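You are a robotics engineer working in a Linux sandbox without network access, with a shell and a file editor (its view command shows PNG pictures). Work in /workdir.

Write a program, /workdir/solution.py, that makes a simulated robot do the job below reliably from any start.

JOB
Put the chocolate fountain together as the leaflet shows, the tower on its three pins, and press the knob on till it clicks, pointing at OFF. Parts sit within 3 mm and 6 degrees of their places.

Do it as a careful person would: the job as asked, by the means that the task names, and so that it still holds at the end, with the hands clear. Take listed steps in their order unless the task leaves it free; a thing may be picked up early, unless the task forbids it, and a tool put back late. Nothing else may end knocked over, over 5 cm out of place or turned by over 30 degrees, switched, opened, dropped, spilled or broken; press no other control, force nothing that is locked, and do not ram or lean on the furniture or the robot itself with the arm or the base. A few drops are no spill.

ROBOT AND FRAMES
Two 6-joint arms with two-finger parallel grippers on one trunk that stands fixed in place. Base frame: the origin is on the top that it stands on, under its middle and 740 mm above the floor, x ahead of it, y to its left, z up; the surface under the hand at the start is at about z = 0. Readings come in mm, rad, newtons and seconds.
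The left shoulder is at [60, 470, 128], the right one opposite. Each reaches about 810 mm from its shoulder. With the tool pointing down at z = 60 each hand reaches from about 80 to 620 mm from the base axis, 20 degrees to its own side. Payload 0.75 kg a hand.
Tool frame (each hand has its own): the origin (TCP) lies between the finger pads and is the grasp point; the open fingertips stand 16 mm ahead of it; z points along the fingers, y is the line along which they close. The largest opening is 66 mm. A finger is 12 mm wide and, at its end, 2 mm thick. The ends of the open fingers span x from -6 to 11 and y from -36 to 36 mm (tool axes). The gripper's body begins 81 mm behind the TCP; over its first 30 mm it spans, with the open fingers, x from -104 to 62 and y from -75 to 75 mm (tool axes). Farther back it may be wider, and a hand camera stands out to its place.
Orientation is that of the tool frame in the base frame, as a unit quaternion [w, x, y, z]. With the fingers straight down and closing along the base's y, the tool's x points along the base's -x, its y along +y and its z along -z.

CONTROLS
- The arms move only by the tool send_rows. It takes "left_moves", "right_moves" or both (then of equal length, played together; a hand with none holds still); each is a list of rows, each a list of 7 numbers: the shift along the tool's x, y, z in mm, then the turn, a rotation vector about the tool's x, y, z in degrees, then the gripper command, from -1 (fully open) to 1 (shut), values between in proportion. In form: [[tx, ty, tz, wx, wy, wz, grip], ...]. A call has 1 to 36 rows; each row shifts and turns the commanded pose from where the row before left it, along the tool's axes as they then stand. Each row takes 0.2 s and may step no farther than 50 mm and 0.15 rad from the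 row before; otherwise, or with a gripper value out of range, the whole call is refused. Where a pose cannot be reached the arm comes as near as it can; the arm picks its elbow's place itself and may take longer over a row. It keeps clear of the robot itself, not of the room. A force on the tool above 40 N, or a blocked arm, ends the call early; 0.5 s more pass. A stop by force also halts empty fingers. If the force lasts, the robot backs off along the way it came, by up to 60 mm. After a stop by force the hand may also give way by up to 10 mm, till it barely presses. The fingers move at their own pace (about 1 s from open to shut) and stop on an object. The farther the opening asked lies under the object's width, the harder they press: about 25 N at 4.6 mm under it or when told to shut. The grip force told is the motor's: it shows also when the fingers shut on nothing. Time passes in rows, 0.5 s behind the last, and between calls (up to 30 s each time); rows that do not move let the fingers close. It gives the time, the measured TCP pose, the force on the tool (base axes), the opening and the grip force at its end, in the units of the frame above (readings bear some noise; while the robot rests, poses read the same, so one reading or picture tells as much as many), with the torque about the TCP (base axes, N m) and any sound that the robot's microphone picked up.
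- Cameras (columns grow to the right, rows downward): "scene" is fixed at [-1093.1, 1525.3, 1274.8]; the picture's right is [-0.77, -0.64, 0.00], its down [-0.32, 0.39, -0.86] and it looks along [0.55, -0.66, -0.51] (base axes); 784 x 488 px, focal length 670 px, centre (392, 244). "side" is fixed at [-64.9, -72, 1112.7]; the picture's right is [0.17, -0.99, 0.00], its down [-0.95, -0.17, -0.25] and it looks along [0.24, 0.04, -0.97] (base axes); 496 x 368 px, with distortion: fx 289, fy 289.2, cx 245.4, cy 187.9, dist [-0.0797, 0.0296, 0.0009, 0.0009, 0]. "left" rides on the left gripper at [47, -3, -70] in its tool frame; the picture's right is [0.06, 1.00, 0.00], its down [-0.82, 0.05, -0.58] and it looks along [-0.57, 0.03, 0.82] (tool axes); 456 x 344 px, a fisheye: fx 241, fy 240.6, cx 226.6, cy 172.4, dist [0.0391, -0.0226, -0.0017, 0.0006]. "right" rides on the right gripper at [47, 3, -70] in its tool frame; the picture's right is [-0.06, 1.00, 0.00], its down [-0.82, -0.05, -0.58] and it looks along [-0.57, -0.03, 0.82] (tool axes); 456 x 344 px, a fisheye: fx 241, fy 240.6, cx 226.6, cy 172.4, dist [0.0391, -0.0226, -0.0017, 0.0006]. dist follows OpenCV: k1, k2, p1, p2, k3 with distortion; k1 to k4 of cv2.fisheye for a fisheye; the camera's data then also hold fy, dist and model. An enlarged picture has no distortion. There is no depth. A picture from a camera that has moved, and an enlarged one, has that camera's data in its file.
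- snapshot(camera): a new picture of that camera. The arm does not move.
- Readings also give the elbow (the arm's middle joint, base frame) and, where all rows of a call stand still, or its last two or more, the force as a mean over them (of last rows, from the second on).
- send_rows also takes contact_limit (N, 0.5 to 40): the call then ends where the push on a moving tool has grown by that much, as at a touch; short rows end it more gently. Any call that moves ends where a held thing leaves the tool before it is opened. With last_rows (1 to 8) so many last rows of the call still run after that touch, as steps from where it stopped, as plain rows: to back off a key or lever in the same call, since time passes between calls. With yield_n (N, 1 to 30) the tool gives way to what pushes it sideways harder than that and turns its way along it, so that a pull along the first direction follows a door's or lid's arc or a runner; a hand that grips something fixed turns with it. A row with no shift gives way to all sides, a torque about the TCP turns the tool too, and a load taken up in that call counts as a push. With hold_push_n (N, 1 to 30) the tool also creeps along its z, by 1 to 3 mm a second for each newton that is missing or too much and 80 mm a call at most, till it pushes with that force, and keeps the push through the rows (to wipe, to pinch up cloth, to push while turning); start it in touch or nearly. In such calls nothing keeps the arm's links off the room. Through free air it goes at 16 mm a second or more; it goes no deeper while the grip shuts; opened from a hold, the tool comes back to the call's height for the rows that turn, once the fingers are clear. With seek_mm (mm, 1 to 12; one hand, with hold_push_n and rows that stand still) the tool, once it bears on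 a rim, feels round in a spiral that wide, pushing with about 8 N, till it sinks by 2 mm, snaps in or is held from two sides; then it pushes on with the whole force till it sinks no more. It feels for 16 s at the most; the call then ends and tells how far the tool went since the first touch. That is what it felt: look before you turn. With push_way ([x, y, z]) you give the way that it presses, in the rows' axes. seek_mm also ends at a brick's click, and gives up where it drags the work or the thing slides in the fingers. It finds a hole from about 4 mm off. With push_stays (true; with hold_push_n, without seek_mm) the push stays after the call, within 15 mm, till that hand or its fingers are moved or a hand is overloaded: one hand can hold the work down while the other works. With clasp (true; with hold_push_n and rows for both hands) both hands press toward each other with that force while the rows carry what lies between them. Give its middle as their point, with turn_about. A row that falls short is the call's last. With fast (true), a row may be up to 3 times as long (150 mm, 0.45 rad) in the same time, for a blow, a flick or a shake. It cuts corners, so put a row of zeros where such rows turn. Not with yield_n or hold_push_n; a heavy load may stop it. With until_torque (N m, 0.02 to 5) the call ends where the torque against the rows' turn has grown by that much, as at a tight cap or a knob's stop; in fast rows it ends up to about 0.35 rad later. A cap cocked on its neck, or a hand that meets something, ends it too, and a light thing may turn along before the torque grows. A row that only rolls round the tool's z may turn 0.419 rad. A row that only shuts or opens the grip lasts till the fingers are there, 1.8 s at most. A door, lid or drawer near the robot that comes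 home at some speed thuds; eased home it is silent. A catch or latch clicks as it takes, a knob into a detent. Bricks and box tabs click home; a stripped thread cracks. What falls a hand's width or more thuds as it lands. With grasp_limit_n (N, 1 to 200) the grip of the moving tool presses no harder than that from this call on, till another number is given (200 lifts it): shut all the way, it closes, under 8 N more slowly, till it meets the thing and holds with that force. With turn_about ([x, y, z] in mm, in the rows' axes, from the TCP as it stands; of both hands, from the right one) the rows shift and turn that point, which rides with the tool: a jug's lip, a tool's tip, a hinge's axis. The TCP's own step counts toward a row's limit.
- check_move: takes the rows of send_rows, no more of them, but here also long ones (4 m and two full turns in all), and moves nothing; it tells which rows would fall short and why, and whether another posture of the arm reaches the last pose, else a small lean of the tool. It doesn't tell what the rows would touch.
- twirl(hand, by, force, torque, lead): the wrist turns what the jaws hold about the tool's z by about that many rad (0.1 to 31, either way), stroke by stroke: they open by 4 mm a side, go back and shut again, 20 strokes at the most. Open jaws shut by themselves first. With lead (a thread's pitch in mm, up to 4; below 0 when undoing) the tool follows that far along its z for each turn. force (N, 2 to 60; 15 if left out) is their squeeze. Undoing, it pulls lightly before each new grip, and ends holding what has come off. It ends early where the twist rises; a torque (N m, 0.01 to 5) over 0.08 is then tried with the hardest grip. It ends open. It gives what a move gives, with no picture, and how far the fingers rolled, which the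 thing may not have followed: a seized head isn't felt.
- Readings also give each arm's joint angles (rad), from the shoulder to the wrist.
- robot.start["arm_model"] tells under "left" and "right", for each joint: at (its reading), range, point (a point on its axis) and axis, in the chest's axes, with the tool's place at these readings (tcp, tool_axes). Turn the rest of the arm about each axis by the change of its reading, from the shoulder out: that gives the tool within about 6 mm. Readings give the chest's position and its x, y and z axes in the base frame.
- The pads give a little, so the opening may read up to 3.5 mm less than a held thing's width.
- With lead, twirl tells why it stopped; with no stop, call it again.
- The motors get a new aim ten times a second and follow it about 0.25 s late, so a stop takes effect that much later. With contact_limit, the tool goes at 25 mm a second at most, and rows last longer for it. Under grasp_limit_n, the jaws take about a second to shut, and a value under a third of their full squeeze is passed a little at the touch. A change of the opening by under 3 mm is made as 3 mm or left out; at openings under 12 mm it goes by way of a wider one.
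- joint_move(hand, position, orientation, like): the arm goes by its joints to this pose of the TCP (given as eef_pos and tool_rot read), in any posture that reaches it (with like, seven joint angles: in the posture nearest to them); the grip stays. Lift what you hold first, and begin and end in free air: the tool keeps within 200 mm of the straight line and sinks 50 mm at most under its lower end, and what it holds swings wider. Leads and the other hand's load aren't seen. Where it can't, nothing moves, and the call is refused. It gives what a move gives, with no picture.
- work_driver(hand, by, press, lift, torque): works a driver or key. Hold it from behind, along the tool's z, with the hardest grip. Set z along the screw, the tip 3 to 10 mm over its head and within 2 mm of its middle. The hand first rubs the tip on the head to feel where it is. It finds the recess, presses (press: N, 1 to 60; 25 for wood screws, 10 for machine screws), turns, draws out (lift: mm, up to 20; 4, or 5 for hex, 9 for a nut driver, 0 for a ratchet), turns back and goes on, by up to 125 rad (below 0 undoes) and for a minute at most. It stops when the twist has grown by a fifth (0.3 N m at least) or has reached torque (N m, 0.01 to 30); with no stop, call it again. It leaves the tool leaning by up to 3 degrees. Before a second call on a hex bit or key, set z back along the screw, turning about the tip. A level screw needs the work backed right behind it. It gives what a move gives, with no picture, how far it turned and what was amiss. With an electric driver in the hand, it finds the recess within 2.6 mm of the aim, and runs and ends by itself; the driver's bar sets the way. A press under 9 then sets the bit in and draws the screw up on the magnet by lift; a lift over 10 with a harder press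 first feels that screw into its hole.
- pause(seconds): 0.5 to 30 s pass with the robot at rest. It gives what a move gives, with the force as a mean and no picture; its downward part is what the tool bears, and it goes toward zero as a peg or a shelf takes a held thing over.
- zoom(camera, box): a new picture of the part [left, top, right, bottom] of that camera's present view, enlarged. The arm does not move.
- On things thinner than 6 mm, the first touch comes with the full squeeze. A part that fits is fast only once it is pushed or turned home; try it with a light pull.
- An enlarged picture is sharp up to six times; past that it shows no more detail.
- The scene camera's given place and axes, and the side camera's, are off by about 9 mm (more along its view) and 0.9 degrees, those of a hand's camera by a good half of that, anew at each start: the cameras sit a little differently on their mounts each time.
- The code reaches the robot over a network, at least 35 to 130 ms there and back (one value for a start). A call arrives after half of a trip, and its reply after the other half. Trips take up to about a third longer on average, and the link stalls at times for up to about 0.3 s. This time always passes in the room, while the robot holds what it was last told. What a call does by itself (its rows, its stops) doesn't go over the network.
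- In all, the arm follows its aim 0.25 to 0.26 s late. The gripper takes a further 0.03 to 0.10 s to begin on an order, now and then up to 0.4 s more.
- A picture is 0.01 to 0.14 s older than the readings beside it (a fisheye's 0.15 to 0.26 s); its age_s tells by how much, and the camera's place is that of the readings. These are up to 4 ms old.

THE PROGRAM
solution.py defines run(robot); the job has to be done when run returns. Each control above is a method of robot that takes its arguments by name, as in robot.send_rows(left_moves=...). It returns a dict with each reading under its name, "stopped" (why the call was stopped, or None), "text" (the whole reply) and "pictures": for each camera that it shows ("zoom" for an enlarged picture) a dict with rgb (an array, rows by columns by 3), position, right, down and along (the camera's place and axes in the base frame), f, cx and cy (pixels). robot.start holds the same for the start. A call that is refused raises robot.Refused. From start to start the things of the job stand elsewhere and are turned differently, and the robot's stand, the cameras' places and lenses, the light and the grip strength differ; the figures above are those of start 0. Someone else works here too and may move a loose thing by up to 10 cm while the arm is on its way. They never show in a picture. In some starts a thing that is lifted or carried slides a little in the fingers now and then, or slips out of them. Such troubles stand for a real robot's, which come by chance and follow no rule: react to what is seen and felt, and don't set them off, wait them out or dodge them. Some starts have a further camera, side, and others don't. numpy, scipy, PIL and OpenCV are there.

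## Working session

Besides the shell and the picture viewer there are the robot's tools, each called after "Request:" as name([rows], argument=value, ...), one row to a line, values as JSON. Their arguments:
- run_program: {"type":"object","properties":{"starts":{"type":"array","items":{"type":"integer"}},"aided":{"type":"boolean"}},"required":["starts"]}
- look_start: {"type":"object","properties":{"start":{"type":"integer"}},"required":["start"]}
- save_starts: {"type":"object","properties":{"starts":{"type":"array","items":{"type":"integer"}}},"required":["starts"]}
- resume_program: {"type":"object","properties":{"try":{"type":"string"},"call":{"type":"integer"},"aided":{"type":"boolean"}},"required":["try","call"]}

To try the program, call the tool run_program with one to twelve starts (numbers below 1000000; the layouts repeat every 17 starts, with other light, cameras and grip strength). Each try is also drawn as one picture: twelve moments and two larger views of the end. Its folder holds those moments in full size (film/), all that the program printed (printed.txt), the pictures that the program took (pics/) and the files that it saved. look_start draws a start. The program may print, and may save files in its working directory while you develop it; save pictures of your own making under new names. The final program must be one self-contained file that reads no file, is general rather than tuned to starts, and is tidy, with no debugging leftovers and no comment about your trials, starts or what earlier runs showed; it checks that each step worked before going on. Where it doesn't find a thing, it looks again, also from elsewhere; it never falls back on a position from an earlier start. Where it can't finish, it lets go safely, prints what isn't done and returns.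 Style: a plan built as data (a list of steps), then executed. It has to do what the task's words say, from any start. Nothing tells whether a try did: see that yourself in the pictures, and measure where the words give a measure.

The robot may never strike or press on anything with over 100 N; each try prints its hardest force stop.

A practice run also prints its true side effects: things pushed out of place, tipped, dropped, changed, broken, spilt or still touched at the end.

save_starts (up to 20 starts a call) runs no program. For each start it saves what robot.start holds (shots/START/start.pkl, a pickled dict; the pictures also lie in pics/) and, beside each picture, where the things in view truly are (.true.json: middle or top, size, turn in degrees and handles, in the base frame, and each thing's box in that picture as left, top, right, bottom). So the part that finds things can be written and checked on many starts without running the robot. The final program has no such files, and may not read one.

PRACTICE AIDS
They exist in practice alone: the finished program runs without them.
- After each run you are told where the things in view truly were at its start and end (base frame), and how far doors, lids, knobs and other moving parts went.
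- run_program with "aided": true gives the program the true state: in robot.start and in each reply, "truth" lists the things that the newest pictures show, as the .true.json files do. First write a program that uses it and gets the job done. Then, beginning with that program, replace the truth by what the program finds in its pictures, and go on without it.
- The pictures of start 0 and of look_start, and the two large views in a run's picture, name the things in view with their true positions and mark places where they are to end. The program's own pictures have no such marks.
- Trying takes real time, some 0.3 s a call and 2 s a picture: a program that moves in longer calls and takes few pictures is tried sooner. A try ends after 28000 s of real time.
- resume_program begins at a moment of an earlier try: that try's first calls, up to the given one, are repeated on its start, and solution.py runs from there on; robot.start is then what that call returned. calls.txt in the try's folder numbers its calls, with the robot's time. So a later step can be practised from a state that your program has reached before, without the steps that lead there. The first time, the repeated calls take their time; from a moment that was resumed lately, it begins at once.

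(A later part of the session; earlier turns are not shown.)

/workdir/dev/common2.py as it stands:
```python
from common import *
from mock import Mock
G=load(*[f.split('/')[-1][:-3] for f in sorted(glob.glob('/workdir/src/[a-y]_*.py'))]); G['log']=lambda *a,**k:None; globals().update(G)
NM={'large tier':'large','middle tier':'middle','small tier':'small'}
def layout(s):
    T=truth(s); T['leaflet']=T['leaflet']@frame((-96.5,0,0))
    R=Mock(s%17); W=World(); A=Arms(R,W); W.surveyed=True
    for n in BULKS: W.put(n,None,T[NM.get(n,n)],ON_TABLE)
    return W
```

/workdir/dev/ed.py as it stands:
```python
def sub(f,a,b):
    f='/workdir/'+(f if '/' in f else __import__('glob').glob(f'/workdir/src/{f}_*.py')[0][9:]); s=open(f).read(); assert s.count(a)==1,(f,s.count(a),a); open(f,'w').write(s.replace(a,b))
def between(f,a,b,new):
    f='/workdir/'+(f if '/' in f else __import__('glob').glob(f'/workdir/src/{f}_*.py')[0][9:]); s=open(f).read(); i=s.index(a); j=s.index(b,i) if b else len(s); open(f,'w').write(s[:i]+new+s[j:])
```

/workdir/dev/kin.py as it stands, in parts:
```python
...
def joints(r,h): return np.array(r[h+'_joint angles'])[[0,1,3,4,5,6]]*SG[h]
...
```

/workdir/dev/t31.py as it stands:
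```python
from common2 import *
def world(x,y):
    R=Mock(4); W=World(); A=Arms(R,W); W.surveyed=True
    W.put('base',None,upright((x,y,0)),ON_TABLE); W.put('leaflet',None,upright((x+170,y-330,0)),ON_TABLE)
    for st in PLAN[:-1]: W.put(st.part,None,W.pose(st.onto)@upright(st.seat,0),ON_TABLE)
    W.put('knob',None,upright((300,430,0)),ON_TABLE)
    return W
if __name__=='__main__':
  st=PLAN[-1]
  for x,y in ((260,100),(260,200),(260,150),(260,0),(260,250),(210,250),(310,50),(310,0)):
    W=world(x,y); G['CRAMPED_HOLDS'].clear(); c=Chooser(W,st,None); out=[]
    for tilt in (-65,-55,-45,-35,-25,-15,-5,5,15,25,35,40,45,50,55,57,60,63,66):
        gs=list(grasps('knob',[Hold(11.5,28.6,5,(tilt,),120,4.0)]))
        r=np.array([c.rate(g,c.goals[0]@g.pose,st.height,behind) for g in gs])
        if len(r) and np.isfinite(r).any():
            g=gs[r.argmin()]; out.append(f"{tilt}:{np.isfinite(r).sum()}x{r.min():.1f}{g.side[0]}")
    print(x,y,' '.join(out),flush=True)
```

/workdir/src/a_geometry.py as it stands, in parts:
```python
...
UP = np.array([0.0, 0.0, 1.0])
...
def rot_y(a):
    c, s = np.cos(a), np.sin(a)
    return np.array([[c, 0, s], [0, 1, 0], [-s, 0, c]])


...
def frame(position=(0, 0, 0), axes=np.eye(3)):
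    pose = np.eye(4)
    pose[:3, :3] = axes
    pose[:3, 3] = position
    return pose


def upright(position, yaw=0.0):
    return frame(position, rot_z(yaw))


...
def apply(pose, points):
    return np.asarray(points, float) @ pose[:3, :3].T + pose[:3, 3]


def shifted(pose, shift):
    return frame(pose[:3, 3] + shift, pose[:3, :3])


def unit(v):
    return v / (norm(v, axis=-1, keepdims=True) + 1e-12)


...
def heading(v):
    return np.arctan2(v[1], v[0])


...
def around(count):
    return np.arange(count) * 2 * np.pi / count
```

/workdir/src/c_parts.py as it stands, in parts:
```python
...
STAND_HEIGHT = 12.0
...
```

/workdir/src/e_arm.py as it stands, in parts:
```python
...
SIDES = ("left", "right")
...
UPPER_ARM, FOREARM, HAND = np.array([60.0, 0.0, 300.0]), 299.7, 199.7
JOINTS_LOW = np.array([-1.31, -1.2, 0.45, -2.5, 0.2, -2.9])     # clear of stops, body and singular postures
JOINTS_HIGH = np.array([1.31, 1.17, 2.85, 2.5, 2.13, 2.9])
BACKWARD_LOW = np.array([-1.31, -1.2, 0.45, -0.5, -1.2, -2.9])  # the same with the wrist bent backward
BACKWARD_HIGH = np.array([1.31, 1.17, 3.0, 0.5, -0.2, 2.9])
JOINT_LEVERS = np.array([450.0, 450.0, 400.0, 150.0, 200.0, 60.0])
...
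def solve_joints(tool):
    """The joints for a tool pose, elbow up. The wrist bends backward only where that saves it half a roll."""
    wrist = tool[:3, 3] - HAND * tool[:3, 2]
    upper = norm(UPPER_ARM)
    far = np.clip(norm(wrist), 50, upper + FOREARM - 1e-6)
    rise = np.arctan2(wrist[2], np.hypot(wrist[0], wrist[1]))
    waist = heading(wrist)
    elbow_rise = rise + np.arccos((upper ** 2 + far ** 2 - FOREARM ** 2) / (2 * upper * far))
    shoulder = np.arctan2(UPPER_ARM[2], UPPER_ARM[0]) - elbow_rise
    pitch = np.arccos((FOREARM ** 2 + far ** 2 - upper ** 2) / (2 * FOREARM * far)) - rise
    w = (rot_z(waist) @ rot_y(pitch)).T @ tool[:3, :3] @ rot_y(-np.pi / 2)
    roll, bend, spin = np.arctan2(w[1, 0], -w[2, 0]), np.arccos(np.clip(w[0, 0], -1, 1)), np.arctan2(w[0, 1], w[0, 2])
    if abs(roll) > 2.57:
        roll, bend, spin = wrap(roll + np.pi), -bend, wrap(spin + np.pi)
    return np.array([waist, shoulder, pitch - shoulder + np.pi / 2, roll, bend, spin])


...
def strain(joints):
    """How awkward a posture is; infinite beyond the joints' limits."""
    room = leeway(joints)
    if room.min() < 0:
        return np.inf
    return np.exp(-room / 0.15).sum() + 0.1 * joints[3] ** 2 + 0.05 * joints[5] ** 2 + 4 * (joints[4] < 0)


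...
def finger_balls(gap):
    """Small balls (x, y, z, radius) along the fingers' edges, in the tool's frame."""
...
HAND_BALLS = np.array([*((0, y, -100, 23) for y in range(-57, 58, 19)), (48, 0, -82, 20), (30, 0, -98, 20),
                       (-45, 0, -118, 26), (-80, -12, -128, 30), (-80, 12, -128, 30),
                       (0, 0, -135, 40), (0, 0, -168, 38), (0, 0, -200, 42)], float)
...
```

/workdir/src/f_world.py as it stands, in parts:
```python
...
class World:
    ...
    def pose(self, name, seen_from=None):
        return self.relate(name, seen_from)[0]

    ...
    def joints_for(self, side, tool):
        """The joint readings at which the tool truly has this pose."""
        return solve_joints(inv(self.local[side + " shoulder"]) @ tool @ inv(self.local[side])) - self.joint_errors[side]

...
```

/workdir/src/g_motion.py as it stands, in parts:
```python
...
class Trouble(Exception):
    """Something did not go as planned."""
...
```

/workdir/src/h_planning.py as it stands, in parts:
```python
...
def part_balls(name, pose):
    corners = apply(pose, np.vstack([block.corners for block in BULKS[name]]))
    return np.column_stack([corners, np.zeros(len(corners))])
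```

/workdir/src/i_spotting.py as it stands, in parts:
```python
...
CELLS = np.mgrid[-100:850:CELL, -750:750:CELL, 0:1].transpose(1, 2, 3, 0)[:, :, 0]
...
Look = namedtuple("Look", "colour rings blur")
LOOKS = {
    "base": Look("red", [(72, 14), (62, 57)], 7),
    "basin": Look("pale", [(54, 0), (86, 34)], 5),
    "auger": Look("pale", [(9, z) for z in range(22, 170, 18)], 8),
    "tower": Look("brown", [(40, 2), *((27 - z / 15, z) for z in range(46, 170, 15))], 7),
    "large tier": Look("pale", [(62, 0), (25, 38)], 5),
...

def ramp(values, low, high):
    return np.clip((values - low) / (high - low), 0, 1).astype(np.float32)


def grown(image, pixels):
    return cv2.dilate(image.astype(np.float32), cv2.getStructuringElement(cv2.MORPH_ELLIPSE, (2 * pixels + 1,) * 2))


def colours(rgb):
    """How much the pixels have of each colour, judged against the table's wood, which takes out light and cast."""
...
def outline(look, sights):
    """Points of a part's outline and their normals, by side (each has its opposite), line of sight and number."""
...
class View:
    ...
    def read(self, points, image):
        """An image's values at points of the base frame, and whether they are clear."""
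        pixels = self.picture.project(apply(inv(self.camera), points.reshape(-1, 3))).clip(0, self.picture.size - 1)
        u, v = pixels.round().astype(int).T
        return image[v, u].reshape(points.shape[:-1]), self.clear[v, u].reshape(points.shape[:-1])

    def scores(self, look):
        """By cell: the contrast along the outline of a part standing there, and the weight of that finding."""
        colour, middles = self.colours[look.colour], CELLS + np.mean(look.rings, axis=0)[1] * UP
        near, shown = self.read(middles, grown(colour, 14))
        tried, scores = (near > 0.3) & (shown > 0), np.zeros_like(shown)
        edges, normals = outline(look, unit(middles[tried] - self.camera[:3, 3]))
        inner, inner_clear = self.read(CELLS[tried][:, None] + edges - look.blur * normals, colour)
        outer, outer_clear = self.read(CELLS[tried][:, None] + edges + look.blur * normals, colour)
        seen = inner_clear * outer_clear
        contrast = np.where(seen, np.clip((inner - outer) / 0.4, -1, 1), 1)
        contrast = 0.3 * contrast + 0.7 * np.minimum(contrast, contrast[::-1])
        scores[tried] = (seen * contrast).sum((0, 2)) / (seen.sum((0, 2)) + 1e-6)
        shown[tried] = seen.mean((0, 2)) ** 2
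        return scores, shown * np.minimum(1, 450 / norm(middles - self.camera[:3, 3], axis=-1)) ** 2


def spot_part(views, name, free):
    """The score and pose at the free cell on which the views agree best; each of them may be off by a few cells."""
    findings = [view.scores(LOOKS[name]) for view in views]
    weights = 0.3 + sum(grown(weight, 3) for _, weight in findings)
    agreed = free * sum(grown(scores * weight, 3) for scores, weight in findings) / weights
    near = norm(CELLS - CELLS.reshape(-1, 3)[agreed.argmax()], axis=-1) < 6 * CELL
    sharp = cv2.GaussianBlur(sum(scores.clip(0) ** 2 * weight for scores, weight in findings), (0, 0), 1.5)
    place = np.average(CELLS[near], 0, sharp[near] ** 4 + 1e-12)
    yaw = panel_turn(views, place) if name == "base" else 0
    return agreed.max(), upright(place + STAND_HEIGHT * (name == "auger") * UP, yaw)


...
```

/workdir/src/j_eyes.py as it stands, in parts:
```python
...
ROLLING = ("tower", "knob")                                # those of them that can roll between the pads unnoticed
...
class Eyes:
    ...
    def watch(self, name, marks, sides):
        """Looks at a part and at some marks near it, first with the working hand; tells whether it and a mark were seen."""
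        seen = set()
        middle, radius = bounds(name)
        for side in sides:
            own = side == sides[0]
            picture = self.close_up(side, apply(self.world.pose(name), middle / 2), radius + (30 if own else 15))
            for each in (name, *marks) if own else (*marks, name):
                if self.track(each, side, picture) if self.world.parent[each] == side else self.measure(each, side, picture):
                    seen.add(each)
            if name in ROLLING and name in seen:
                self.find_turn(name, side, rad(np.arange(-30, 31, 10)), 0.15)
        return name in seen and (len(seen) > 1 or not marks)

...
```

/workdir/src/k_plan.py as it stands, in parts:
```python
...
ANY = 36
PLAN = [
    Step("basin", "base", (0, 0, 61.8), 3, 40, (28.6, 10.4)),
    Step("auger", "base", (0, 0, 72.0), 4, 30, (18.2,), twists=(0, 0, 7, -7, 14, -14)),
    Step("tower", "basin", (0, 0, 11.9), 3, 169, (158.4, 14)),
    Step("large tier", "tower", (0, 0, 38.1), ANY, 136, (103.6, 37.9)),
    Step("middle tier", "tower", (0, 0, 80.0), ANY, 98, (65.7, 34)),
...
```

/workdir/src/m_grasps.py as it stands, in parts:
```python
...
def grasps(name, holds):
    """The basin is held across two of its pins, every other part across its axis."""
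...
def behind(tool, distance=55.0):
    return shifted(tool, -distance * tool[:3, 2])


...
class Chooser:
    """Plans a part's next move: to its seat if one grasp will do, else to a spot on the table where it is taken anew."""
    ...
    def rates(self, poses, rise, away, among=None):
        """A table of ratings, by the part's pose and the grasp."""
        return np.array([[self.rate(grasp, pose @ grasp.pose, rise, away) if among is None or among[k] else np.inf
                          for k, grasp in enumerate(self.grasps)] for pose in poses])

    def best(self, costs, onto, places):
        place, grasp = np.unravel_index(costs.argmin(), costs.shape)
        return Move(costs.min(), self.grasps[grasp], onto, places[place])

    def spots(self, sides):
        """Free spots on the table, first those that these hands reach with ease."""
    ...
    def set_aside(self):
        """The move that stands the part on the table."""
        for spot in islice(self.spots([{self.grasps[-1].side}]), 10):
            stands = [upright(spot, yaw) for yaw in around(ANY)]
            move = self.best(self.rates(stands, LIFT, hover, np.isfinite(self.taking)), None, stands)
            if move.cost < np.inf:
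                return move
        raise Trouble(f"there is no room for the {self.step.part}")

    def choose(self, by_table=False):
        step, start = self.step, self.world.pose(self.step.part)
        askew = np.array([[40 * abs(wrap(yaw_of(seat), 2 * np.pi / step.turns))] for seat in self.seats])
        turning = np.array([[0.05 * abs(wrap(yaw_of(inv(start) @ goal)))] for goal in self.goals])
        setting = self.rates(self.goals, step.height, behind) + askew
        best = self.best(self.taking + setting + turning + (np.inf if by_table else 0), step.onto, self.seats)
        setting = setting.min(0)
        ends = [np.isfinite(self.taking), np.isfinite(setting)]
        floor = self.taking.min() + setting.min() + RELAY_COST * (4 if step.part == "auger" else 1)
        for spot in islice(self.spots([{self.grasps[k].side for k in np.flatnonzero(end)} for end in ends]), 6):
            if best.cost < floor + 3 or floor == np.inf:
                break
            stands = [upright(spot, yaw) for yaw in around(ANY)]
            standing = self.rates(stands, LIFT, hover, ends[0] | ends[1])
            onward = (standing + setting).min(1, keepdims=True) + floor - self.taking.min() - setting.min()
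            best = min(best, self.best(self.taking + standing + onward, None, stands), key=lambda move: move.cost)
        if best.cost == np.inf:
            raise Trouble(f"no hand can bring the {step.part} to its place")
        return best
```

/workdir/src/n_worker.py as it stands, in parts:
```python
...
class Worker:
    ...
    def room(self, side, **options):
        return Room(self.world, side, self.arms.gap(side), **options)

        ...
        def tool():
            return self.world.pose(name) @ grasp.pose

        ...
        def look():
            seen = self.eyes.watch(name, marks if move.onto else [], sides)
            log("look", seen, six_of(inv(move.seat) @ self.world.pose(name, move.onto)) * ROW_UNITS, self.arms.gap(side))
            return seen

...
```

```bash
cd /workdir && cat src/a_geometry.py src/b_shapes.py src/d_pictures.py
```

```text
from collections import namedtuple
from contextlib import suppress
from itertools import islice, product

import cv2
import numpy as np
from scipy.linalg import block_diag
from scipy.sparse.csgraph import dijkstra
from scipy.spatial import ConvexHull
from scipy.spatial.distance import cdist
from scipy.spatial.transform import Rotation

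# ----------------------------------------------------------------------------------------------
# Poses: 4 x 4 matrices, millimetres and radians
# ----------------------------------------------------------------------------------------------

UP = np.array([0.0, 0.0, 1.0])
norm = np.linalg.norm
inv = np.linalg.inv
rad = np.radians


def rot(vector):
    return cv2.Rodrigues(np.asarray(vector, float).reshape(3))[0]


def rotvec(matrix):
    return Rotation.from_matrix(matrix[:3, :3]).as_rotvec()


def rot_x(a):
    c, s = np.cos(a), np.sin(a)
    return np.array([[1, 0, 0], [0, c, -s], [0, s, c]])


def rot_y(a):
    c, s = np.cos(a), np.sin(a)
    return np.array([[c, 0, s], [0, 1, 0], [-s, 0, c]])


def rot_z(a):
    c, s = np.cos(a), np.sin(a)
    return np.array([[c, -s, 0], [s, c, 0], [0, 0, 1]])


def frame(position=(0, 0, 0), axes=np.eye(3)):
    pose = np.eye(4)
    pose[:3, :3] = axes
    pose[:3, 3] = position
    return pose


def upright(position, yaw=0.0):
    return frame(position, rot_z(yaw))


def nudge(six):
    """The pose of a shift and a rotation vector."""
    return frame(six[:3], rot(six[3:]))


def six_of(pose):
    return np.concatenate([pose[:3, 3], rotvec(pose)])


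def adjoint(pose):
    """Carries a small shift and turn from a pose's own frame into the outer one."""
    axes = pose[:3, :3]
    return np.block([[axes, np.cross(pose[:3, 3], axes.T).T], [np.zeros((3, 3)), axes]])


def spread_of(shift, turn):
    """A covariance from standard deviations in mm and degrees, one or three of each."""
    return np.diag(np.concatenate([np.ones(3) * shift, np.ones(3) * rad(turn)]) ** 2)


def apply(pose, points):
    return np.asarray(points, float) @ pose[:3, :3].T + pose[:3, 3]


def shifted(pose, shift):
    return frame(pose[:3, 3] + shift, pose[:3, :3])


def unit(v):
    return v / (norm(v, axis=-1, keepdims=True) + 1e-12)


def wrap(angle, period=2 * np.pi):
    return (angle + period / 2) % period - period / 2


def heading(v):
    return np.arctan2(v[1], v[0])


def yaw_of(pose):
    return np.arctan2(pose[1, 0] - pose[0, 1], pose[0, 0] + pose[1, 1])


def lean_of(pose):
    return np.arccos(np.clip(pose[2, 2], -1, 1))


def polar(radius, angle, z=0.0):
    return np.array([radius * np.cos(angle), radius * np.sin(angle), z])


def around(count):
    return np.arange(count) * 2 * np.pi / count
# ----------------------------------------------------------------------------------------------
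# Shapes: each tells its edges as seen from an eye, and which points it hides from that eye
# ----------------------------------------------------------------------------------------------


class Turned:
    """A solid of revolution. The profile runs counter-clockwise through (radius, height, sharp)."""

    def __init__(self, profile, at=(0, 0, 0)):
        self.at = np.array(at, float)
        self.a = np.array(profile, float)[:, :2]
        self.sharp = np.array(profile)[:, 2]
        self.b = np.roll(self.a, -1, axis=0)
        self.length = norm(self.b - self.a, axis=1)
        self.along = (self.b - self.a) / self.length[:, None]
        self.out = np.column_stack([self.along[:, 1], -self.along[:, 0]])

    def edges(self, eye, step):
        """Points, their tangents and outward directions."""
        eye = eye - self.at
        reach, bearing = np.hypot(eye[0], eye[1]) + 1e-9, heading(eye)
        found = []
        for i, (r, z) in enumerate(self.a):
            before, after = self.out[i - 1], self.out[i]
            if r > 0 and self.sharp[i] >= 0:
                phi = np.linspace(0, 2 * np.pi, max(12, int(2 * np.pi * r / step)), endpoint=False)
                view = np.column_stack([reach * np.cos(phi - bearing) - r, np.full(len(phi), eye[2] - z)])
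                front = [view @ n > 0 for n in (before, after)]
                phi = phi[front[0] | front[1] if self.sharp[i] else front[0] ^ front[1]]
                found.append((np.tile([r, z], (len(phi), 1)), phi, None, unit(before + after)))
            if after[0] > 0.05 and self.sharp[i] >= 0:
                cosine = (r - after[1] * (eye[2] - z) / after[0]) / reach
                count = int(self.length[i] / step + 0.5)
                if abs(cosine) < 1 and count:
                    rz = self.a[i] + np.outer((np.arange(count) + 0.5) / count, self.b[i] - self.a[i])
                    for side in (-1, 1):
                        found.append((rz, np.full(count, bearing + side * np.arccos(cosine)), self.along[i], after))
        points, tangents, outward = [], [], []
        for rz, phi, along, out in found:
            radial = np.column_stack([np.cos(phi), np.sin(phi), 0 * phi])
            points.append(self.at + radial * rz[:, :1] + UP * rz[:, 1:])
            tangents.append(np.cross(UP, radial) if along is None else radial * along[0] + UP * along[1])
            outward.append(radial * out[0] + UP * out[1])
        return np.vstack(points), np.vstack(tangents), np.vstack(outward)

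    def hides(self, eye, points):
        p = points - self.at
        d = unit(eye - points)
        far = norm(eye - points, axis=1)[:, None]
        nr, nz = self.out.T
        level = (self.out * self.a).sum(1)
        rest = level - nz * p[:, 2:]
        qa = nr ** 2 * (d[:, :2] ** 2).sum(1)[:, None] - (nz * d[:, 2:]) ** 2
        qb = nr ** 2 * (d[:, :2] * p[:, :2]).sum(1)[:, None] + rest * nz * d[:, 2:]
        qc = nr ** 2 * (p[:, :2] ** 2).sum(1)[:, None] - rest ** 2
        root = np.sqrt(np.maximum(qb ** 2 - qa * qc, 0))
        qa = np.where(np.abs(qa) < 1e-12, 1e-12, qa)
        hidden = np.zeros(len(points), bool)
        for t in ((-qb - root) / qa, (-qb + root) / qa):
            r = np.hypot(p[:, :1] + t * d[:, :1], p[:, 1:2] + t * d[:, 1:2]) - self.a[:, 0]
            z = p[:, 2:] + t * d[:, 2:] - self.a[:, 1]
            s = r * self.along[:, 0] + z * self.along[:, 1]
            hidden |= ((t > 0.3) & (t < far) & (np.abs(r * nr + z * nz) < 1e-3) & (s >= 0) & (s <= self.length)).any(1)
        return hidden


class Block:
    """The convex hull of some corners; unless it is drawn, it only hides things."""

    def __init__(self, corners, drawn=True):
        self.corners = np.array(corners, float)
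        hull = ConvexHull(self.corners)
        self.planes = np.unique(hull.equations.round(5), axis=0)
        self.middle = (self.corners.min(0) + self.corners.max(0)) / 2
        self.radius = norm(self.corners - self.middle, axis=1).max()
        self.lines = []
        for face, (simplex, neighbours) in enumerate(zip(hull.simplices, hull.neighbors)):
            for k, other in enumerate(neighbours):
                normals = hull.equations[[face, other], :3]
                if drawn and other > face and normals[0] @ normals[1] < 0.999:
                    self.lines.append((*self.corners[np.delete(simplex, k)], normals))

    def edges(self, eye, step):
        found = [np.zeros((0, 9))]
        for a, b, normals in self.lines:
            front = normals @ (eye - a) > 0
            count = int(norm(b - a) / step + 0.5)
            if count and (front.any() if normals[0] @ normals[1] < 0.8 else front[0] != front[1]):
                points = a + np.outer((np.arange(count) + 0.5) / count, b - a)
                found.append(np.hstack([points, np.tile([*unit(b - a), *unit(normals.sum(0))], (count, 1))]))
        return np.hsplit(np.vstack(found), 3)

    def hides(self, eye, points):
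        start = points @ self.planes[:, :3].T + self.planes[:, 3]
        rate = (self.planes[:, :3] @ eye + self.planes[:, 3]) - start
        t = -start / np.where(np.abs(rate) < 1e-9, 1e-9, rate)
        enter = np.where(rate < 0, t, 0).max(1).clip(0, None)
        leave = np.where(rate >= 0, t, 1).min(1).clip(None, 1)
        return leave - enter > 1e-3

    def distance(self, points):
        """At least how far the points lie outside."""
        distance = norm(points - self.middle, axis=1) - self.radius
        near = distance < 100
        distance[near] = np.maximum(distance[near], (points[near] @ self.planes[:, :3].T + self.planes[:, 3]).max(1))
        return distance


class Line:
    """An edge along some points that belongs to no solid; seen only from the side it faces."""

    def __init__(self, points, faces=UP):
        self.points, self.faces = np.array(points, float), np.array(faces, float)

    def edges(self, eye, step):
        run = np.concatenate([[0], np.cumsum(norm(np.diff(self.points, axis=0), axis=1))])
        count = max(int(run[-1] / step), min(8, len(run)))
        at = (np.arange(count) + 0.5) / count * run[-1]
        k = np.searchsorted(run, at) - 1
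        tangents = unit(self.points[k + 1] - self.points[k])
        points = self.points[k] + tangents * (at - run[k])[:, None]
        seen = (eye - points) @ self.faces >= 0
        return points[seen], tangents[seen], np.tile(self.faces, (seen.sum(), 1))

    def hides(self, eye, points):
        return np.zeros(len(points), bool)


class Flight:
    """The auger's thin screw blade, told by its upper outer edge."""

    def __init__(self, radius, pitch, turns, top, end_angle):
        self.radius, self.pitch, self.top, self.end_angle = radius, pitch, top, end_angle
        self.bottom = top - turns * pitch
        rim = np.array([polar(radius, end_angle + (z - top) / pitch * 2 * np.pi, z)
                        for z in np.linspace(self.bottom, top, 36 * turns)])
        self.line = Line(np.vstack([rim, polar(0.45 * radius, end_angle, top)]), UP * 0)

    def edges(self, eye, step):
        points, tangents, _ = self.line.edges(eye, step)
        outward = unit(points * [1, 1, 0])
        far_side = (unit(eye - points) * outward).sum(1) < 0
        lower = np.where(far_side == (eye[2] > points[:, 2]), 0, 1.2)
        return points - np.outer(lower, UP), tangents, 4 * outward

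    def hides(self, eye, points):
        d = unit(eye - points)
        slant = (d[:, :2] ** 2).sum(1) + 1e-6
        middle = -(points[:, :2] * d[:, :2]).sum(1) / slant
        half = np.sqrt(np.maximum(middle ** 2 - ((points[:, :2] ** 2).sum(1) - self.radius ** 2) / slant, 0))
        t = middle[:, None] + half[:, None] * np.linspace(-1, 1, 16)
        p = points[:, None] + t[:, :, None] * d[:, None]
        angles = np.unwrap(np.arctan2(p[..., 1], p[..., 0])) - self.end_angle
        turns = (p[..., 2] - self.top) / self.pitch - angles / (2 * np.pi)
        inside = (t > 2) & (p[..., 2] > self.bottom) & (p[..., 2] < self.top)
        return ((np.diff(np.floor(turns)) != 0) & inside[:, 1:] & inside[:, :-1]).any(1)


def circle(radius, centre, count=24):
    return np.array([polar(radius, a) for a in np.linspace(0, 2 * np.pi, count + 1)]) + centre


def box(x, y, z):
    return np.array([(a, b, c) for a in x for b in y for c in z], float)


def rounded(x, y, radius, z):
    """The closed outline of a rectangle with round corners."""
    corners = [(x[1] - radius, y[1] - radius), (x[0] + radius, y[1] - radius),
               (x[0] + radius, y[0] + radius), (x[1] - radius, y[0] + radius)]
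    points = [polar(radius, (k + i / 4) * np.pi / 2) + (*c, z) for k, c in enumerate(corners) for i in range(5)]
    return np.array(points + points[:1])
# ----------------------------------------------------------------------------------------------
# Pictures, and fitting a shape's edges to them
# ----------------------------------------------------------------------------------------------

PIXEL_CENTRE = 0.5
EDGE_HALF = 0.12    # the slope at which an edge counts by half


class Picture:
    """One picture with its lens. Points are given in the camera's frame."""

    def __init__(self, data):
        self.rgb = np.ascontiguousarray(data["rgb"])
        self.size = np.array(self.rgb.shape[1::-1])
        self.f = np.array([data["f"], data.get("fy", data["f"])])
        self.centre = np.array([data["cx"], data["cy"]]) - PIXEL_CENTRE
        self.bend = data["dist"] if data.get("model") == "fisheye" else None
        self.levels = {}

    def project(self, points):
        points = np.atleast_2d(points)
        if self.bend is None:
            return points[:, :2] / np.maximum(points[:, 2:], 1e-3) * self.f + self.centre
        r = norm(points[:, :2], axis=1) + 1e-9
        angle = np.arctan2(r, points[:, 2]).clip(0, 1.5)
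        bent = angle * np.polyval([*self.bend[::-1], 1], angle ** 2)
        return points[:, :2] * (bent / r)[:, None] * self.f + self.centre

    def holds(self, pixels, margin=3):
        inside = ((pixels >= margin) & (pixels <= self.size - 1 - margin)).all(1)
        return inside if self.bend is None else inside & (norm((pixels - self.centre) / self.f, axis=1) < 1.05)

    def slopes(self, level):
        """The colour slopes at 1 / 2**level of the size, with their direction as a doubled angle."""
        if level not in self.levels:
            image = np.sqrt(self.rgb.astype(np.float32) + 4)
            for _ in range(level):
                image = cv2.pyrDown(image)
            image = cv2.GaussianBlur(image, (0, 0), 0.9 if level == 0 else 0.5)
            gx, gy = (cv2.Sobel(image, cv2.CV_32F, *order, scale=0.125) for order in ((1, 0), (0, 1)))
            self.levels[level] = np.dstack([(gx * gx - gy * gy).sum(2), (2 * gx * gy).sum(2)])
        return self.levels[level]

    def edge_profiles(self, level, pixels, normals, reach):
        """How much of an edge there is at each step along the normals."""
        steps = np.arange(-reach, reach + 1)[None, :, None]
        line = pixels[:, None] / 2 ** level + steps * normals[:, None]
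        tangents = normals[:, None, ::-1] * [-1, 1]
        slopes = sum(cv2.remap(self.slopes(level), (line + k * tangents).astype(np.float32), None, cv2.INTER_LINEAR)
                     for k in (-1.5, 0, 1.5)) / 3
        doubled = np.column_stack([normals[:, 0] ** 2 - normals[:, 1] ** 2, 2 * normals[:, 0] * normals[:, 1]])
        return np.sqrt(np.maximum((slopes * doubled[:, None]).sum(2), 0))


def clearness(slope):
    return slope ** 2 / (slope ** 2 + EDGE_HALF ** 2)


def hidden(shape, pose, points):
    """Which points of the camera's frame a shape at this pose hides from the camera."""
    back = inv(pose)
    local = apply(back, points)
    return np.any([solid.hides(back[:3, 3], local) for solid in shape], axis=0)


class Outline:
    """The edges of a shape that one picture should show, with the shape at a pose in the camera's frame."""

    def __init__(self, picture, shape, pose, others, spacing=5):
        self.picture = picture
        eye = inv(pose)[:3, 3]
        step = np.clip(spacing * norm(eye) / picture.f[0], 0.8, 8)
        points, tangents, outward = (np.vstack(a) for a in zip(*(solid.edges(eye, step) for solid in shape)))
        seen = apply(pose, points)
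        keep = (seen[:, 2] > 15) & picture.holds(picture.project(seen))
        points, tangents, lifted = points[keep], tangents[keep], apply(pose, points + 0.12 * outward)[keep]
        keep = np.ones(len(points), bool)
        for other, other_pose in [(shape, pose), *others]:
            keep[keep] = ~hidden(other, other_pose, lifted[keep])
        self.points, self.tangents = points[keep], tangents[keep]

    def pixels(self, pose):
        return self.picture.project(apply(pose, self.points))

    def normals(self, pose):
        along = unit(self.picture.project(apply(pose, self.points + 0.05 * self.tangents)) - self.pixels(pose))
        return along[:, ::-1] * [-1, 1]

    def rates(self, pose):
        """How the pixels move with each of the pose's six freedoms."""
        pixels = self.pixels(pose)
        return np.dstack([(self.pixels(pose @ nudge(1e-4 * e)) - pixels) / 1e-4 for e in np.eye(6)])

    def find_edges(self, pose, level, reach):
        """Offsets (pixels) and weights of the edges that cross each point's normal."""
        profile = self.picture.edge_profiles(level, self.pixels(pose), self.normals(pose), reach + 1)
        before, here, after = profile[:, :-2], profile[:, 1:-1], profile[:, 2:]
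        peak = (here > before) & (here >= after)
        fine = 0.5 * (before - after) / np.minimum(before - 2 * here + after, -1e-9)
        return (np.arange(-reach, reach + 1) + np.where(peak, fine, 0)) * 2 ** level, peak * clearness(here)

    def shifts(self, pose, level, reach, count):
        """The shifts across the picture, up to some pixels, at which the outline meets most edges."""
        slopes = self.picture.slopes(level)
        reach = int(reach / 2 ** level) + 1
        pad = reach + 2
        pixels = np.round(self.pixels(pose) / 2 ** level).astype(int) + pad
        normals = self.normals(pose)
        bins = np.round(np.arctan2(normals[:, 1], normals[:, 0]) / np.pi * 12).astype(int) % 12
        score = np.zeros((2 * reach + 1,) * 2, np.float32)
        for b in np.unique(bins):
            doubled = np.float32([np.cos(b * np.pi / 6), np.sin(b * np.pi / 6)])
            across = np.maximum(slopes @ doubled - 0.5 * norm(slopes, axis=2), 0)
            answer = np.pad(across / (across + 2 * EDGE_HALF ** 2), pad, constant_values=0.1)
            for u, v in pixels[bins == b]:
                score += answer[v - reach:v + reach + 1, u - reach:u + reach + 1]
        v, u = np.nonzero(score >= cv2.dilate(score, np.ones((5, 5))))
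        best = np.argsort(-score[v, u])[:count]
        best = best[score[v, u][best] >= 0.75 * score.max()]
        return (np.column_stack([u, v])[best] - reach) * 2.0 ** level


class Fit:
    """A shape's pose in the camera's frame, drawn from a guess with a spread onto the edges of a picture."""

    def __init__(self, picture, shape, guess, spread, others=(), pose=None):
        self.picture, self.shape, self.others = picture, shape, others
        self.guess, self.prior = guess, inv(spread + np.diag([1e-4] * 3 + [1e-8] * 3))
        self.pose = guess if pose is None else pose
        self.information = np.zeros((6, 6))
        self.pull = np.zeros(6)
        self.match, self.count = 0.0, 0

    def settle(self, widths):
        """Draws the outline to edges within ever smaller widths (pixels)."""
        for width in widths:
            level = int(np.clip(np.log2(width / 1.5), 0, 3))
            outline = Outline(self.picture, self.shape, self.pose, self.others, 5 if level == 0 else 8)
            if len(outline.points) < 6:
                self.match, self.count = 0.0, 0
                return self
            rates = np.einsum("nik,ni->nk", outline.rates(self.pose), outline.normals(self.pose))
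            offsets, weights = outline.find_edges(self.pose, level, int(3 * width / 2 ** level) + 2)
            strayed = six_of(inv(self.guess) @ self.pose)
            change = np.zeros(6)
            for _ in range(6):
                near = weights * np.exp(-0.5 * ((offsets - (rates @ change)[:, None]) / width) ** 2)
                total = near.sum(1)
                aim = (near * offsets).sum(1) / (total + 1e-9)
                trust = total / (total + 0.25) / (2 * width) ** 2
                self.information = rates.T @ (rates * trust[:, None])
                pull = rates.T @ (trust * aim)
                change = np.linalg.solve(self.information + self.prior, pull - self.prior @ strayed)
            self.pull = pull - self.information @ change
            self.pose = self.pose @ nudge(change)
            self.match, self.count = near.max(1).mean(), len(near)
        return self

    def surprise(self):
        strayed = six_of(inv(self.guess) @ self.pose)
        return strayed @ self.prior @ strayed


def fit_shape(picture, shape, guess, spread, others=(), tries=3):
    """The best fit near a guess: shifts across the picture are searched, the rest is drawn in."""
    outline = Outline(picture, shape, guess, others, 6)
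    if len(outline.points) < 6:
        return Fit(picture, shape, guess, spread, others)
    rates = outline.rates(guess)
    shift_rate = rates.mean(0)
    shift_spread = shift_rate @ spread @ shift_rate.T + np.eye(2)
    gain = spread @ shift_rate.T @ inv(shift_spread)
    rest = spread - gain @ shift_rate @ spread
    across = np.einsum("nik,ni->nk", rates, outline.normals(guess))
    blur = np.sqrt(np.einsum("nk,kl,nl->n", across, rest, across).mean())
    extent = outline.pixels(guess).std(0).max()
    level = int(np.clip(np.log2(min(max(blur, 1), extent / 8) + 1e-3), 0, 3))
    reach = min(3 * np.sqrt(np.linalg.eigvalsh(shift_spread)[-1]) + 2, 200)
    widths = [w for w in (12, 8, 5, 3.3, 2.2) if w <= max(1.5 * 2 ** level, min(blur, extent / 8), 2.2)] + [1.5, 1.1]
    fits = []
    for shift in outline.shifts(guess, level, reach, tries):
        pose = guess @ nudge(gain @ shift)
        missing = outline.pixels(guess).mean(0) + shift - outline.pixels(pose).mean(0)
        fits.append(Fit(picture, shape, guess, spread, others, pose @ nudge(gain @ missing)).settle(widths))
    return max(fits, key=lambda fit: fit.match - 0.002 * fit.surprise()).settle([1.1])
```

```bash
cd /workdir && cp -r src old/src_041 && cd dev && python - <<'E'
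from ed import *
sub('e','JOINTS_LOW = np.array([-1.31, -1.2, 0.45, -2.5, 0.2, -2.9])     #','JOINTS_LOW = np.array([-1.31, -1.2, 0.45, -1.9, 0.2, -2.9])     #')
sub('e','JOINTS_HIGH = np.array([1.31, 1.17, 2.85, 2.5, 2.13, 2.9])','JOINTS_HIGH = np.array([1.31, 1.17, 2.85, 1.9, 2.13, 2.9])')
sub('e','[-1.31, -1.2, 0.45, -0.5, -1.2, -2.9]','[-1.31, -1.2, 0.45, -1.0, -1.2, -2.9]')
sub('e','[1.31, 1.17, 3.0, 0.5, -0.2, 2.9]','[1.31, 1.17, 3.0, 1.0, -0.2, 2.9]')
sub('e','if abs(roll) > 2.57:','if abs(roll) > 2:')
sub('m','''        """The move that stands the part on the table."""
        for spot in islice(self.spots([{self.grasps[-1].side}]), 10):
            stands = [upright(spot, yaw) for yaw in around(ANY)]
''','''        """The move that stands the held part on the table; if the hand cannot come so low, it is let go just above."""
        for gap, spot in product((0, 5, 10), islice(self.spots([{self.grasps[-1].side}]), 8)):
            stands = [upright(spot + gap * UP, yaw) for yaw in around(ANY)]
''')
sub('m','''        if best.cost == np.inf:
            raise Trouble(f"no hand can bring the {step.part} to its place")
        return best''','''        if best.cost < np.inf:
            return best
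        if self.world.parent[step.part] in SIDES and not self.world.parent[step.part] is None:
            return self.set_aside()
        raise Trouble(f"no hand can bring the {step.part} to its place")''')
sub('m',' and not self.world.parent[step.part] is None','')
sub('j','''            if name in ROLLING and name in seen:
''','''            if name in ROLLING and name in seen & self.keyed and unit(self.world.pose(side + " camera", name)[:3, 3])[2] > 0.4:
''')
E
cat > t47.py <<'E'
from t31 import *
st=PLAN[-1]
for x,y in ((260,100),(260,150),(260,50),(310,150),(310,100),(310,0),(360,0),(410,150)):
    W=world(x,y); c=Chooser(W,st,None); r=c.rates(c.goals[:1],st.height,behind)[0]; print(x,y,np.isfinite(r).sum())
    for k in np.argsort(r)[:6 if x==260 else 2]:
        if r[k]==np.inf: break
        g=c.grasps[k]; tool=c.goals[0]@g.pose; room=c.rooms[g.side]
        ps=[W.joints_for(g.side,e) for e in (tool,behind(tool),shifted(tool,11*UP),shifted(tool,22*UP))]
        print('  ',round(r[k],2),g.side,'az',np.degrees(heading(tool[:3,2])).round(),'tilt',np.degrees(np.arcsin(-g.pose[2,0])).round(),'f',room.room(ps,finger_balls(g.opening)).round(1),'b',room.room(ps,HAND_BALLS).min().round(1),ps[0].round(2),ps[1].round(2), 'cam',unit(apply(g.pose,(47,0,-70)))[2].round(2))
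E
python t47.py
```

```text
260 100 7
   6.72 left az -80.0 tilt 57.0 f [-0.3 21.4  1.6  1.9] b 13.8 [-1.29  0.02  2.64  0.18 -0.52 -0.1 ] [-1.26 -0.25  2.76  0.32 -0.38 -0.22] cam 0.22
   6.81 left az -82.0 tilt 57.0 f [-1.3 19.7  0.8  1.3] b 10.7 [-1.26  0.02  2.63  0.29 -0.52 -0.16] [-1.21 -0.25  2.76  0.5  -0.4  -0.34] cam 0.22
   7.0 left az -84.0 tilt 57.0 f [-2.2 18.2 -0.   0.7] b 7.5 [-1.23  0.03  2.63  0.4  -0.53 -0.22] [-1.16 -0.24  2.75  0.65 -0.42 -0.44] cam 0.22
   7.35 left az -80.0 tilt 55.0 f [-1.4 20.5  0.8  1.3] b 12.5 [-1.29  0.01  2.62  0.2  -0.45 -0.12] [-1.26 -0.27  2.74  0.38 -0.3  -0.29] cam 0.25
   7.45 left az -82.0 tilt 55.0 f [-2.3 18.6 -0.   0.8] b 9.4 [-1.26  0.01  2.61  0.32 -0.45 -0.19] [-1.22 -0.26  2.73  0.58 -0.33 -0.43] cam 0.25
   7.72 left az -84.0 tilt 55.0 f [-3.2 16.6 -0.8  0.2] b 6.3 [-1.23  0.01  2.61  0.43 -0.46 -0.26] [-1.17 -0.26  2.73  0.74 -0.36 -0.54] cam 0.25
260 150 9
   6.67 left az -78.0 tilt 57.0 f [ 0.9 23.4  2.4  2.6] b 16.9 [-1.24 -0.1   2.8   0.2  -0.56 -0.1 ] [-1.19 -0.45  2.91  0.45 -0.34 -0.33] cam 0.22
   6.74 left az -76.0 tilt 57.0 f [ 2.1 25.4  3.3  3.2] b 19.9 [-1.28 -0.1   2.8   0.08 -0.56 -0.04] [-1.26 -0.45  2.91  0.19 -0.32 -0.14] cam 0.22
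   6.78 left az -80.0 tilt 57.0 f [-0.3 21.4  1.6  1.9] b 13.8 [-1.2  -0.1   2.8   0.31 -0.57 -0.16] [-1.12 -0.44  2.91  0.67 -0.38 -0.48] cam 0.22
   7.13 left az -82.0 tilt 57.0 f [-1.3 19.7  0.8  1.3] b 10.7 [-1.16 -0.09  2.79  0.42 -0.58 -0.21] [-1.06 -0.43  2.9   0.85 -0.42 -0.59] cam 0.22
   7.33 left az -78.0 tilt 55.0 f [-0.4 22.5  1.6  1.9] b 15.5 [-1.24 -0.12  2.78  0.21 -0.48 -0.12] [-1.2  -0.47  2.88  0.55 -0.26 -0.44] cam 0.25
   7.41 left az -76.0 tilt 55.0 f [ 0.5 24.4  2.4  2.6] b 18.5 [-1.28 -0.12  2.78  0.09 -0.48 -0.05] [-1.26 -0.47  2.89  0.24 -0.24 -0.19] cam 0.25
260 50 3
   7.33 left az -84.0 tilt 57.0 f [-2.2 18.2 -0.   0.7] b 7.5 [-1.3   0.13  2.46  0.33 -0.46 -0.2 ] [-1.26 -0.09  2.6   0.48 -0.39 -0.33] cam 0.22
   7.99 left az -86.0 tilt 57.0 f [-3.2 16.7 -0.8  0.2] b 4.4 [-1.27  0.14  2.45  0.43 -0.47 -0.26] [-1.22 -0.09  2.59  0.62 -0.41 -0.42] cam 0.22
   8.02 left az -84.0 tilt 55.0 f [-3.2 16.6 -0.8  0.2] b 6.3 [-1.3   0.12  2.44  0.36 -0.4  -0.24] [-1.26 -0.11  2.57  0.55 -0.32 -0.41] cam 0.25
310 150 5
   2.84 left az -10.0 tilt -10.0 f [ 7.9 25.9 12.4 15.8] b 15.0 [-1.27  0.08  2.11  0.2   0.89  1.92] [-1.3  -0.03  2.03  0.18  1.07  1.94] cam 0.96
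   2.97 left az -0.0 tilt -10.0 f [ 7.9 29.5 16.9 20.1] b 14.5 [-1.28  0.1   2.08  0.21  0.92  1.74] [-1.31 -0.    2.    0.19  1.1   1.75] cam 0.96
310 100 2
   4.66 left az 20.0 tilt -5.0 f [ 1.9 17.7  7.6  9.1] b 9.4 [-1.27  0.26  1.83  0.1   1.05  1.47] [-1.29  0.19  1.74  0.09  1.22  1.48] cam 0.94
   4.73 left az -20.0 tilt -5.0 f [ 1.9 17.7  7.6  9.1] b 9.4 [-1.26  0.22  1.9   0.08  0.97  2.18] [-1.27  0.13  1.82  0.08  1.14  2.19] cam 0.94
310 0 30
   6.22 right az 72.0 tilt 57.0 f [ 4.4 29.3  5.1  4.3] b 25.9 [ 1.3   0.26  2.24  0.11 -0.36 -0.08] [ 1.31  0.06  2.39  0.14 -0.31 -0.11] cam 0.22
   6.22 left az -72.0 tilt 57.0 f [ 4.4 29.3  5.1  4.3] b 25.9 [-1.3   0.26  2.24 -0.11 -0.36  0.08] [-1.31  0.07  2.39 -0.14 -0.31  0.11] cam 0.22
360 0 17
   2.41 right az 20.0 tilt -15.0 f [ 7.6 26.5 12.1 13.2] b 24.2 [ 1.29  0.49  1.49 -0.25  1.02 -2.09] [ 1.31  0.4   1.45 -0.23  1.15 -2.1 ] cam 0.98
   2.77 right az 10.0 tilt -10.0 f [ 7.9 25.9 12.4 15.8] b 15.0 [ 1.26  0.54  1.39 -0.17  1.13 -1.99] [ 1.28  0.47  1.32 -0.16  1.28 -1.99] cam 0.96
410 150 51
   1.38 left az -20.0 tilt 25.0 f [ 7.1 34.7 14.5 13.5] b 21.5 [-1.07  0.11  2.11  0.49  0.64 -1.08] [-1.12 -0.03  2.1   0.43  0.79 -1.03] cam 0.68
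   1.48 left az -10.0 tilt 25.0 f [ 7.1 38.6 18.1 18.6] b 23.2 [-1.1   0.14  2.07  0.53  0.73 -1.3 ] [-1.16  0.01  2.05  0.47  0.89 -1.25] cam 0.68
```

```bash
cd /workdir/dev && python - <<'E'
from ed import *
sub('e','    return np.exp(-room / 0.15).sum() + 0.1 * joints[3] ** 2 + 0.05 * joints[5] ** 2 + 4 * (joints[4] < 0)',
 '    nearness = np.exp(-room / 0.15) + np.exp(-room / 0.03)\n    return nearness.sum() + 0.1 * joints[3] ** 2 + 0.05 * joints[5] ** 2 + 4 * (joints[4] < 0)')
# resting poses
sub('i','"auger": Look("pale", [(9, z) for z in range(22, 170, 18)], 8),','"auger": Look("pale", [(9, z) for z in range(10, 158, 18)], 8),')
sub('i','''def ramp(values, low, high):''','''def standing(name):
    """The poses over a cell in which a part stands."""
    return [frame(STAND_HEIGHT * (name == "auger") * UP)]


def lying(name):
    """The poses in which a part lies on its side, with its middle over a cell."""
    (low_radius, low), *_, (high_radius, high) = LOOKS[name].rings
    pose = frame(axes=rot_y(np.pi / 2 + np.arctan2(low_radius - high_radius, high - low))) @ frame(-(low + high) / 2 * UP)
    return [upright(-part_balls(name, pose)[:, 2].min() * UP, yaw) @ pose for yaw in around(36)]


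def ramp(values, low, high):''')
between('i','    def scores(self, look):','        inner, inner_clear','''    def scores(self, look, rest):
        """By cell: the contrast along the outline of a part resting there, and the weight of that finding."""
        colour, middles = self.colours[look.colour], CELLS + apply(rest, np.mean(look.rings, axis=0)[1] * UP)
        near, shown = self.read(middles, grown(colour, 14))
        tried, scores = (near > 0.3) & (shown > 0), np.zeros_like(shown)
        edges, normals = outline(look, unit(middles[tried] - self.camera[:3, 3]) @ rest[:3, :3])
        edges, normals = apply(rest, edges), normals @ rest[:3, :3].T
''')
sub('i','def spot_part(views, name, free):','def spot_part(views, name, rest, free):')
sub('i','view.scores(LOOKS[name]) for','view.scores(LOOKS[name], rest) for')
sub('i','return agreed.max(), upright(place + STAND_HEIGHT * (name == "auger") * UP, yaw)','return agreed.max(), upright(place, yaw) @ rest')
E
sed -n '/^def outline/,/^def panel_turn/p' ../src/i_spotting.py; cat ed.py
```

```text
def outline(look, sights):
    """Points of a part's outline and their normals, by side (each has its opposite), line of sight and number."""
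    radii, heights = np.transpose(look.rings)
    flanks = np.arange(1, len(radii) - 1)
    turns = np.concatenate([around(16)[:8], 0 * flanks])[:, None]
    across = unit(np.cross(sights, UP))[:, None]
    normals = np.cos(turns) * across + np.sin(turns) * np.cross(across, sights[:, None])
    normals = np.array([normals, -normals])
    ring = (norm(normals[..., :2], axis=-1, keepdims=True) * radii + normals[..., 2:] * heights).argmax(-1)
    ring[..., 8:] = flanks
    return unit(normals * [1, 1, 0]) * radii[ring, None] + heights[ring, None] * UP, normals


class View:
    """A picture of the table with its camera's pose; only its clear pixels count."""

    def __init__(self, picture, camera, covered):
        self.picture, self.camera, self.colours = picture, camera, colours(picture.rgb)
        pixels = np.indices(covered.shape)[::-1].reshape(2, -1).T
        self.clear = (1 - grown(covered, 4)) * picture.holds(pixels, 1).reshape(covered.shape)

    def read(self, points, image):
        """An image's values at points of the base frame, and whether they are clear."""
        pixels = self.picture.project(apply(inv(self.camera), points.reshape(-1, 3))).clip(0, self.picture.size - 1)
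        u, v = pixels.round().astype(int).T
        return image[v, u].reshape(points.shape[:-1]), self.clear[v, u].reshape(points.shape[:-1])

    def scores(self, look, rest):
        """By cell: the contrast along the outline of a part resting there, and the weight of that finding."""
        colour, middles = self.colours[look.colour], CELLS + apply(rest, np.mean(look.rings, axis=0)[1] * UP)
        near, shown = self.read(middles, grown(colour, 14))
        tried, scores = (near > 0.3) & (shown > 0), np.zeros_like(shown)
        edges, normals = outline(look, unit(middles[tried] - self.camera[:3, 3]) @ rest[:3, :3])
        edges, normals = apply(rest, edges), normals @ rest[:3, :3].T
        inner, inner_clear = self.read(CELLS[tried][:, None] + edges - look.blur * normals, colour)
        outer, outer_clear = self.read(CELLS[tried][:, None] + edges + look.blur * normals, colour)
        seen = inner_clear * outer_clear
        contrast = np.where(seen, np.clip((inner - outer) / 0.4, -1, 1), 1)
        contrast = 0.3 * contrast + 0.7 * np.minimum(contrast, contrast[::-1])
        scores[tried] = (seen * contrast).sum((0, 2)) / (seen.sum((0, 2)) + 1e-6)
        shown[tried] = seen.mean((0, 2)) ** 2
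        return scores, shown * np.minimum(1, 450 / norm(middles - self.camera[:3, 3], axis=-1)) ** 2


def spot_part(views, name, rest, free):
    """The score and pose at the free cell on which the views agree best; each of them may be off by a few cells."""
    findings = [view.scores(LOOKS[name], rest) for view in views]
    weights = 0.3 + sum(grown(weight, 3) for _, weight in findings)
    agreed = free * sum(grown(scores * weight, 3) for scores, weight in findings) / weights
    near = norm(CELLS - CELLS.reshape(-1, 3)[agreed.argmax()], axis=-1) < 6 * CELL
    sharp = cv2.GaussianBlur(sum(scores.clip(0) ** 2 * weight for scores, weight in findings), (0, 0), 1.5)
    place = np.average(CELLS[near], 0, sharp[near] ** 4 + 1e-12)
    yaw = panel_turn(views, place) if name == "base" else 0
    return agreed.max(), upright(place, yaw) @ rest


def panel_turn(views, place):
def sub(f,a,b):
    f='/workdir/'+(f if '/' in f else __import__('glob').glob(f'/workdir/src/{f}_*.py')[0][9:]); s=open(f).read(); assert s.count(a)==1,(f,s.count(a),a); open(f,'w').write(s.replace(a,b))
def between(f,a,b,new):
    f='/workdir/'+(f if '/' in f else __import__('glob').glob(f'/workdir/src/{f}_*.py')[0][9:]); s=open(f).read(); i=s.index(a); j=s.index(b,i) if b else len(s); open(f,'w').write(s[:i]+new+s[j:])
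```

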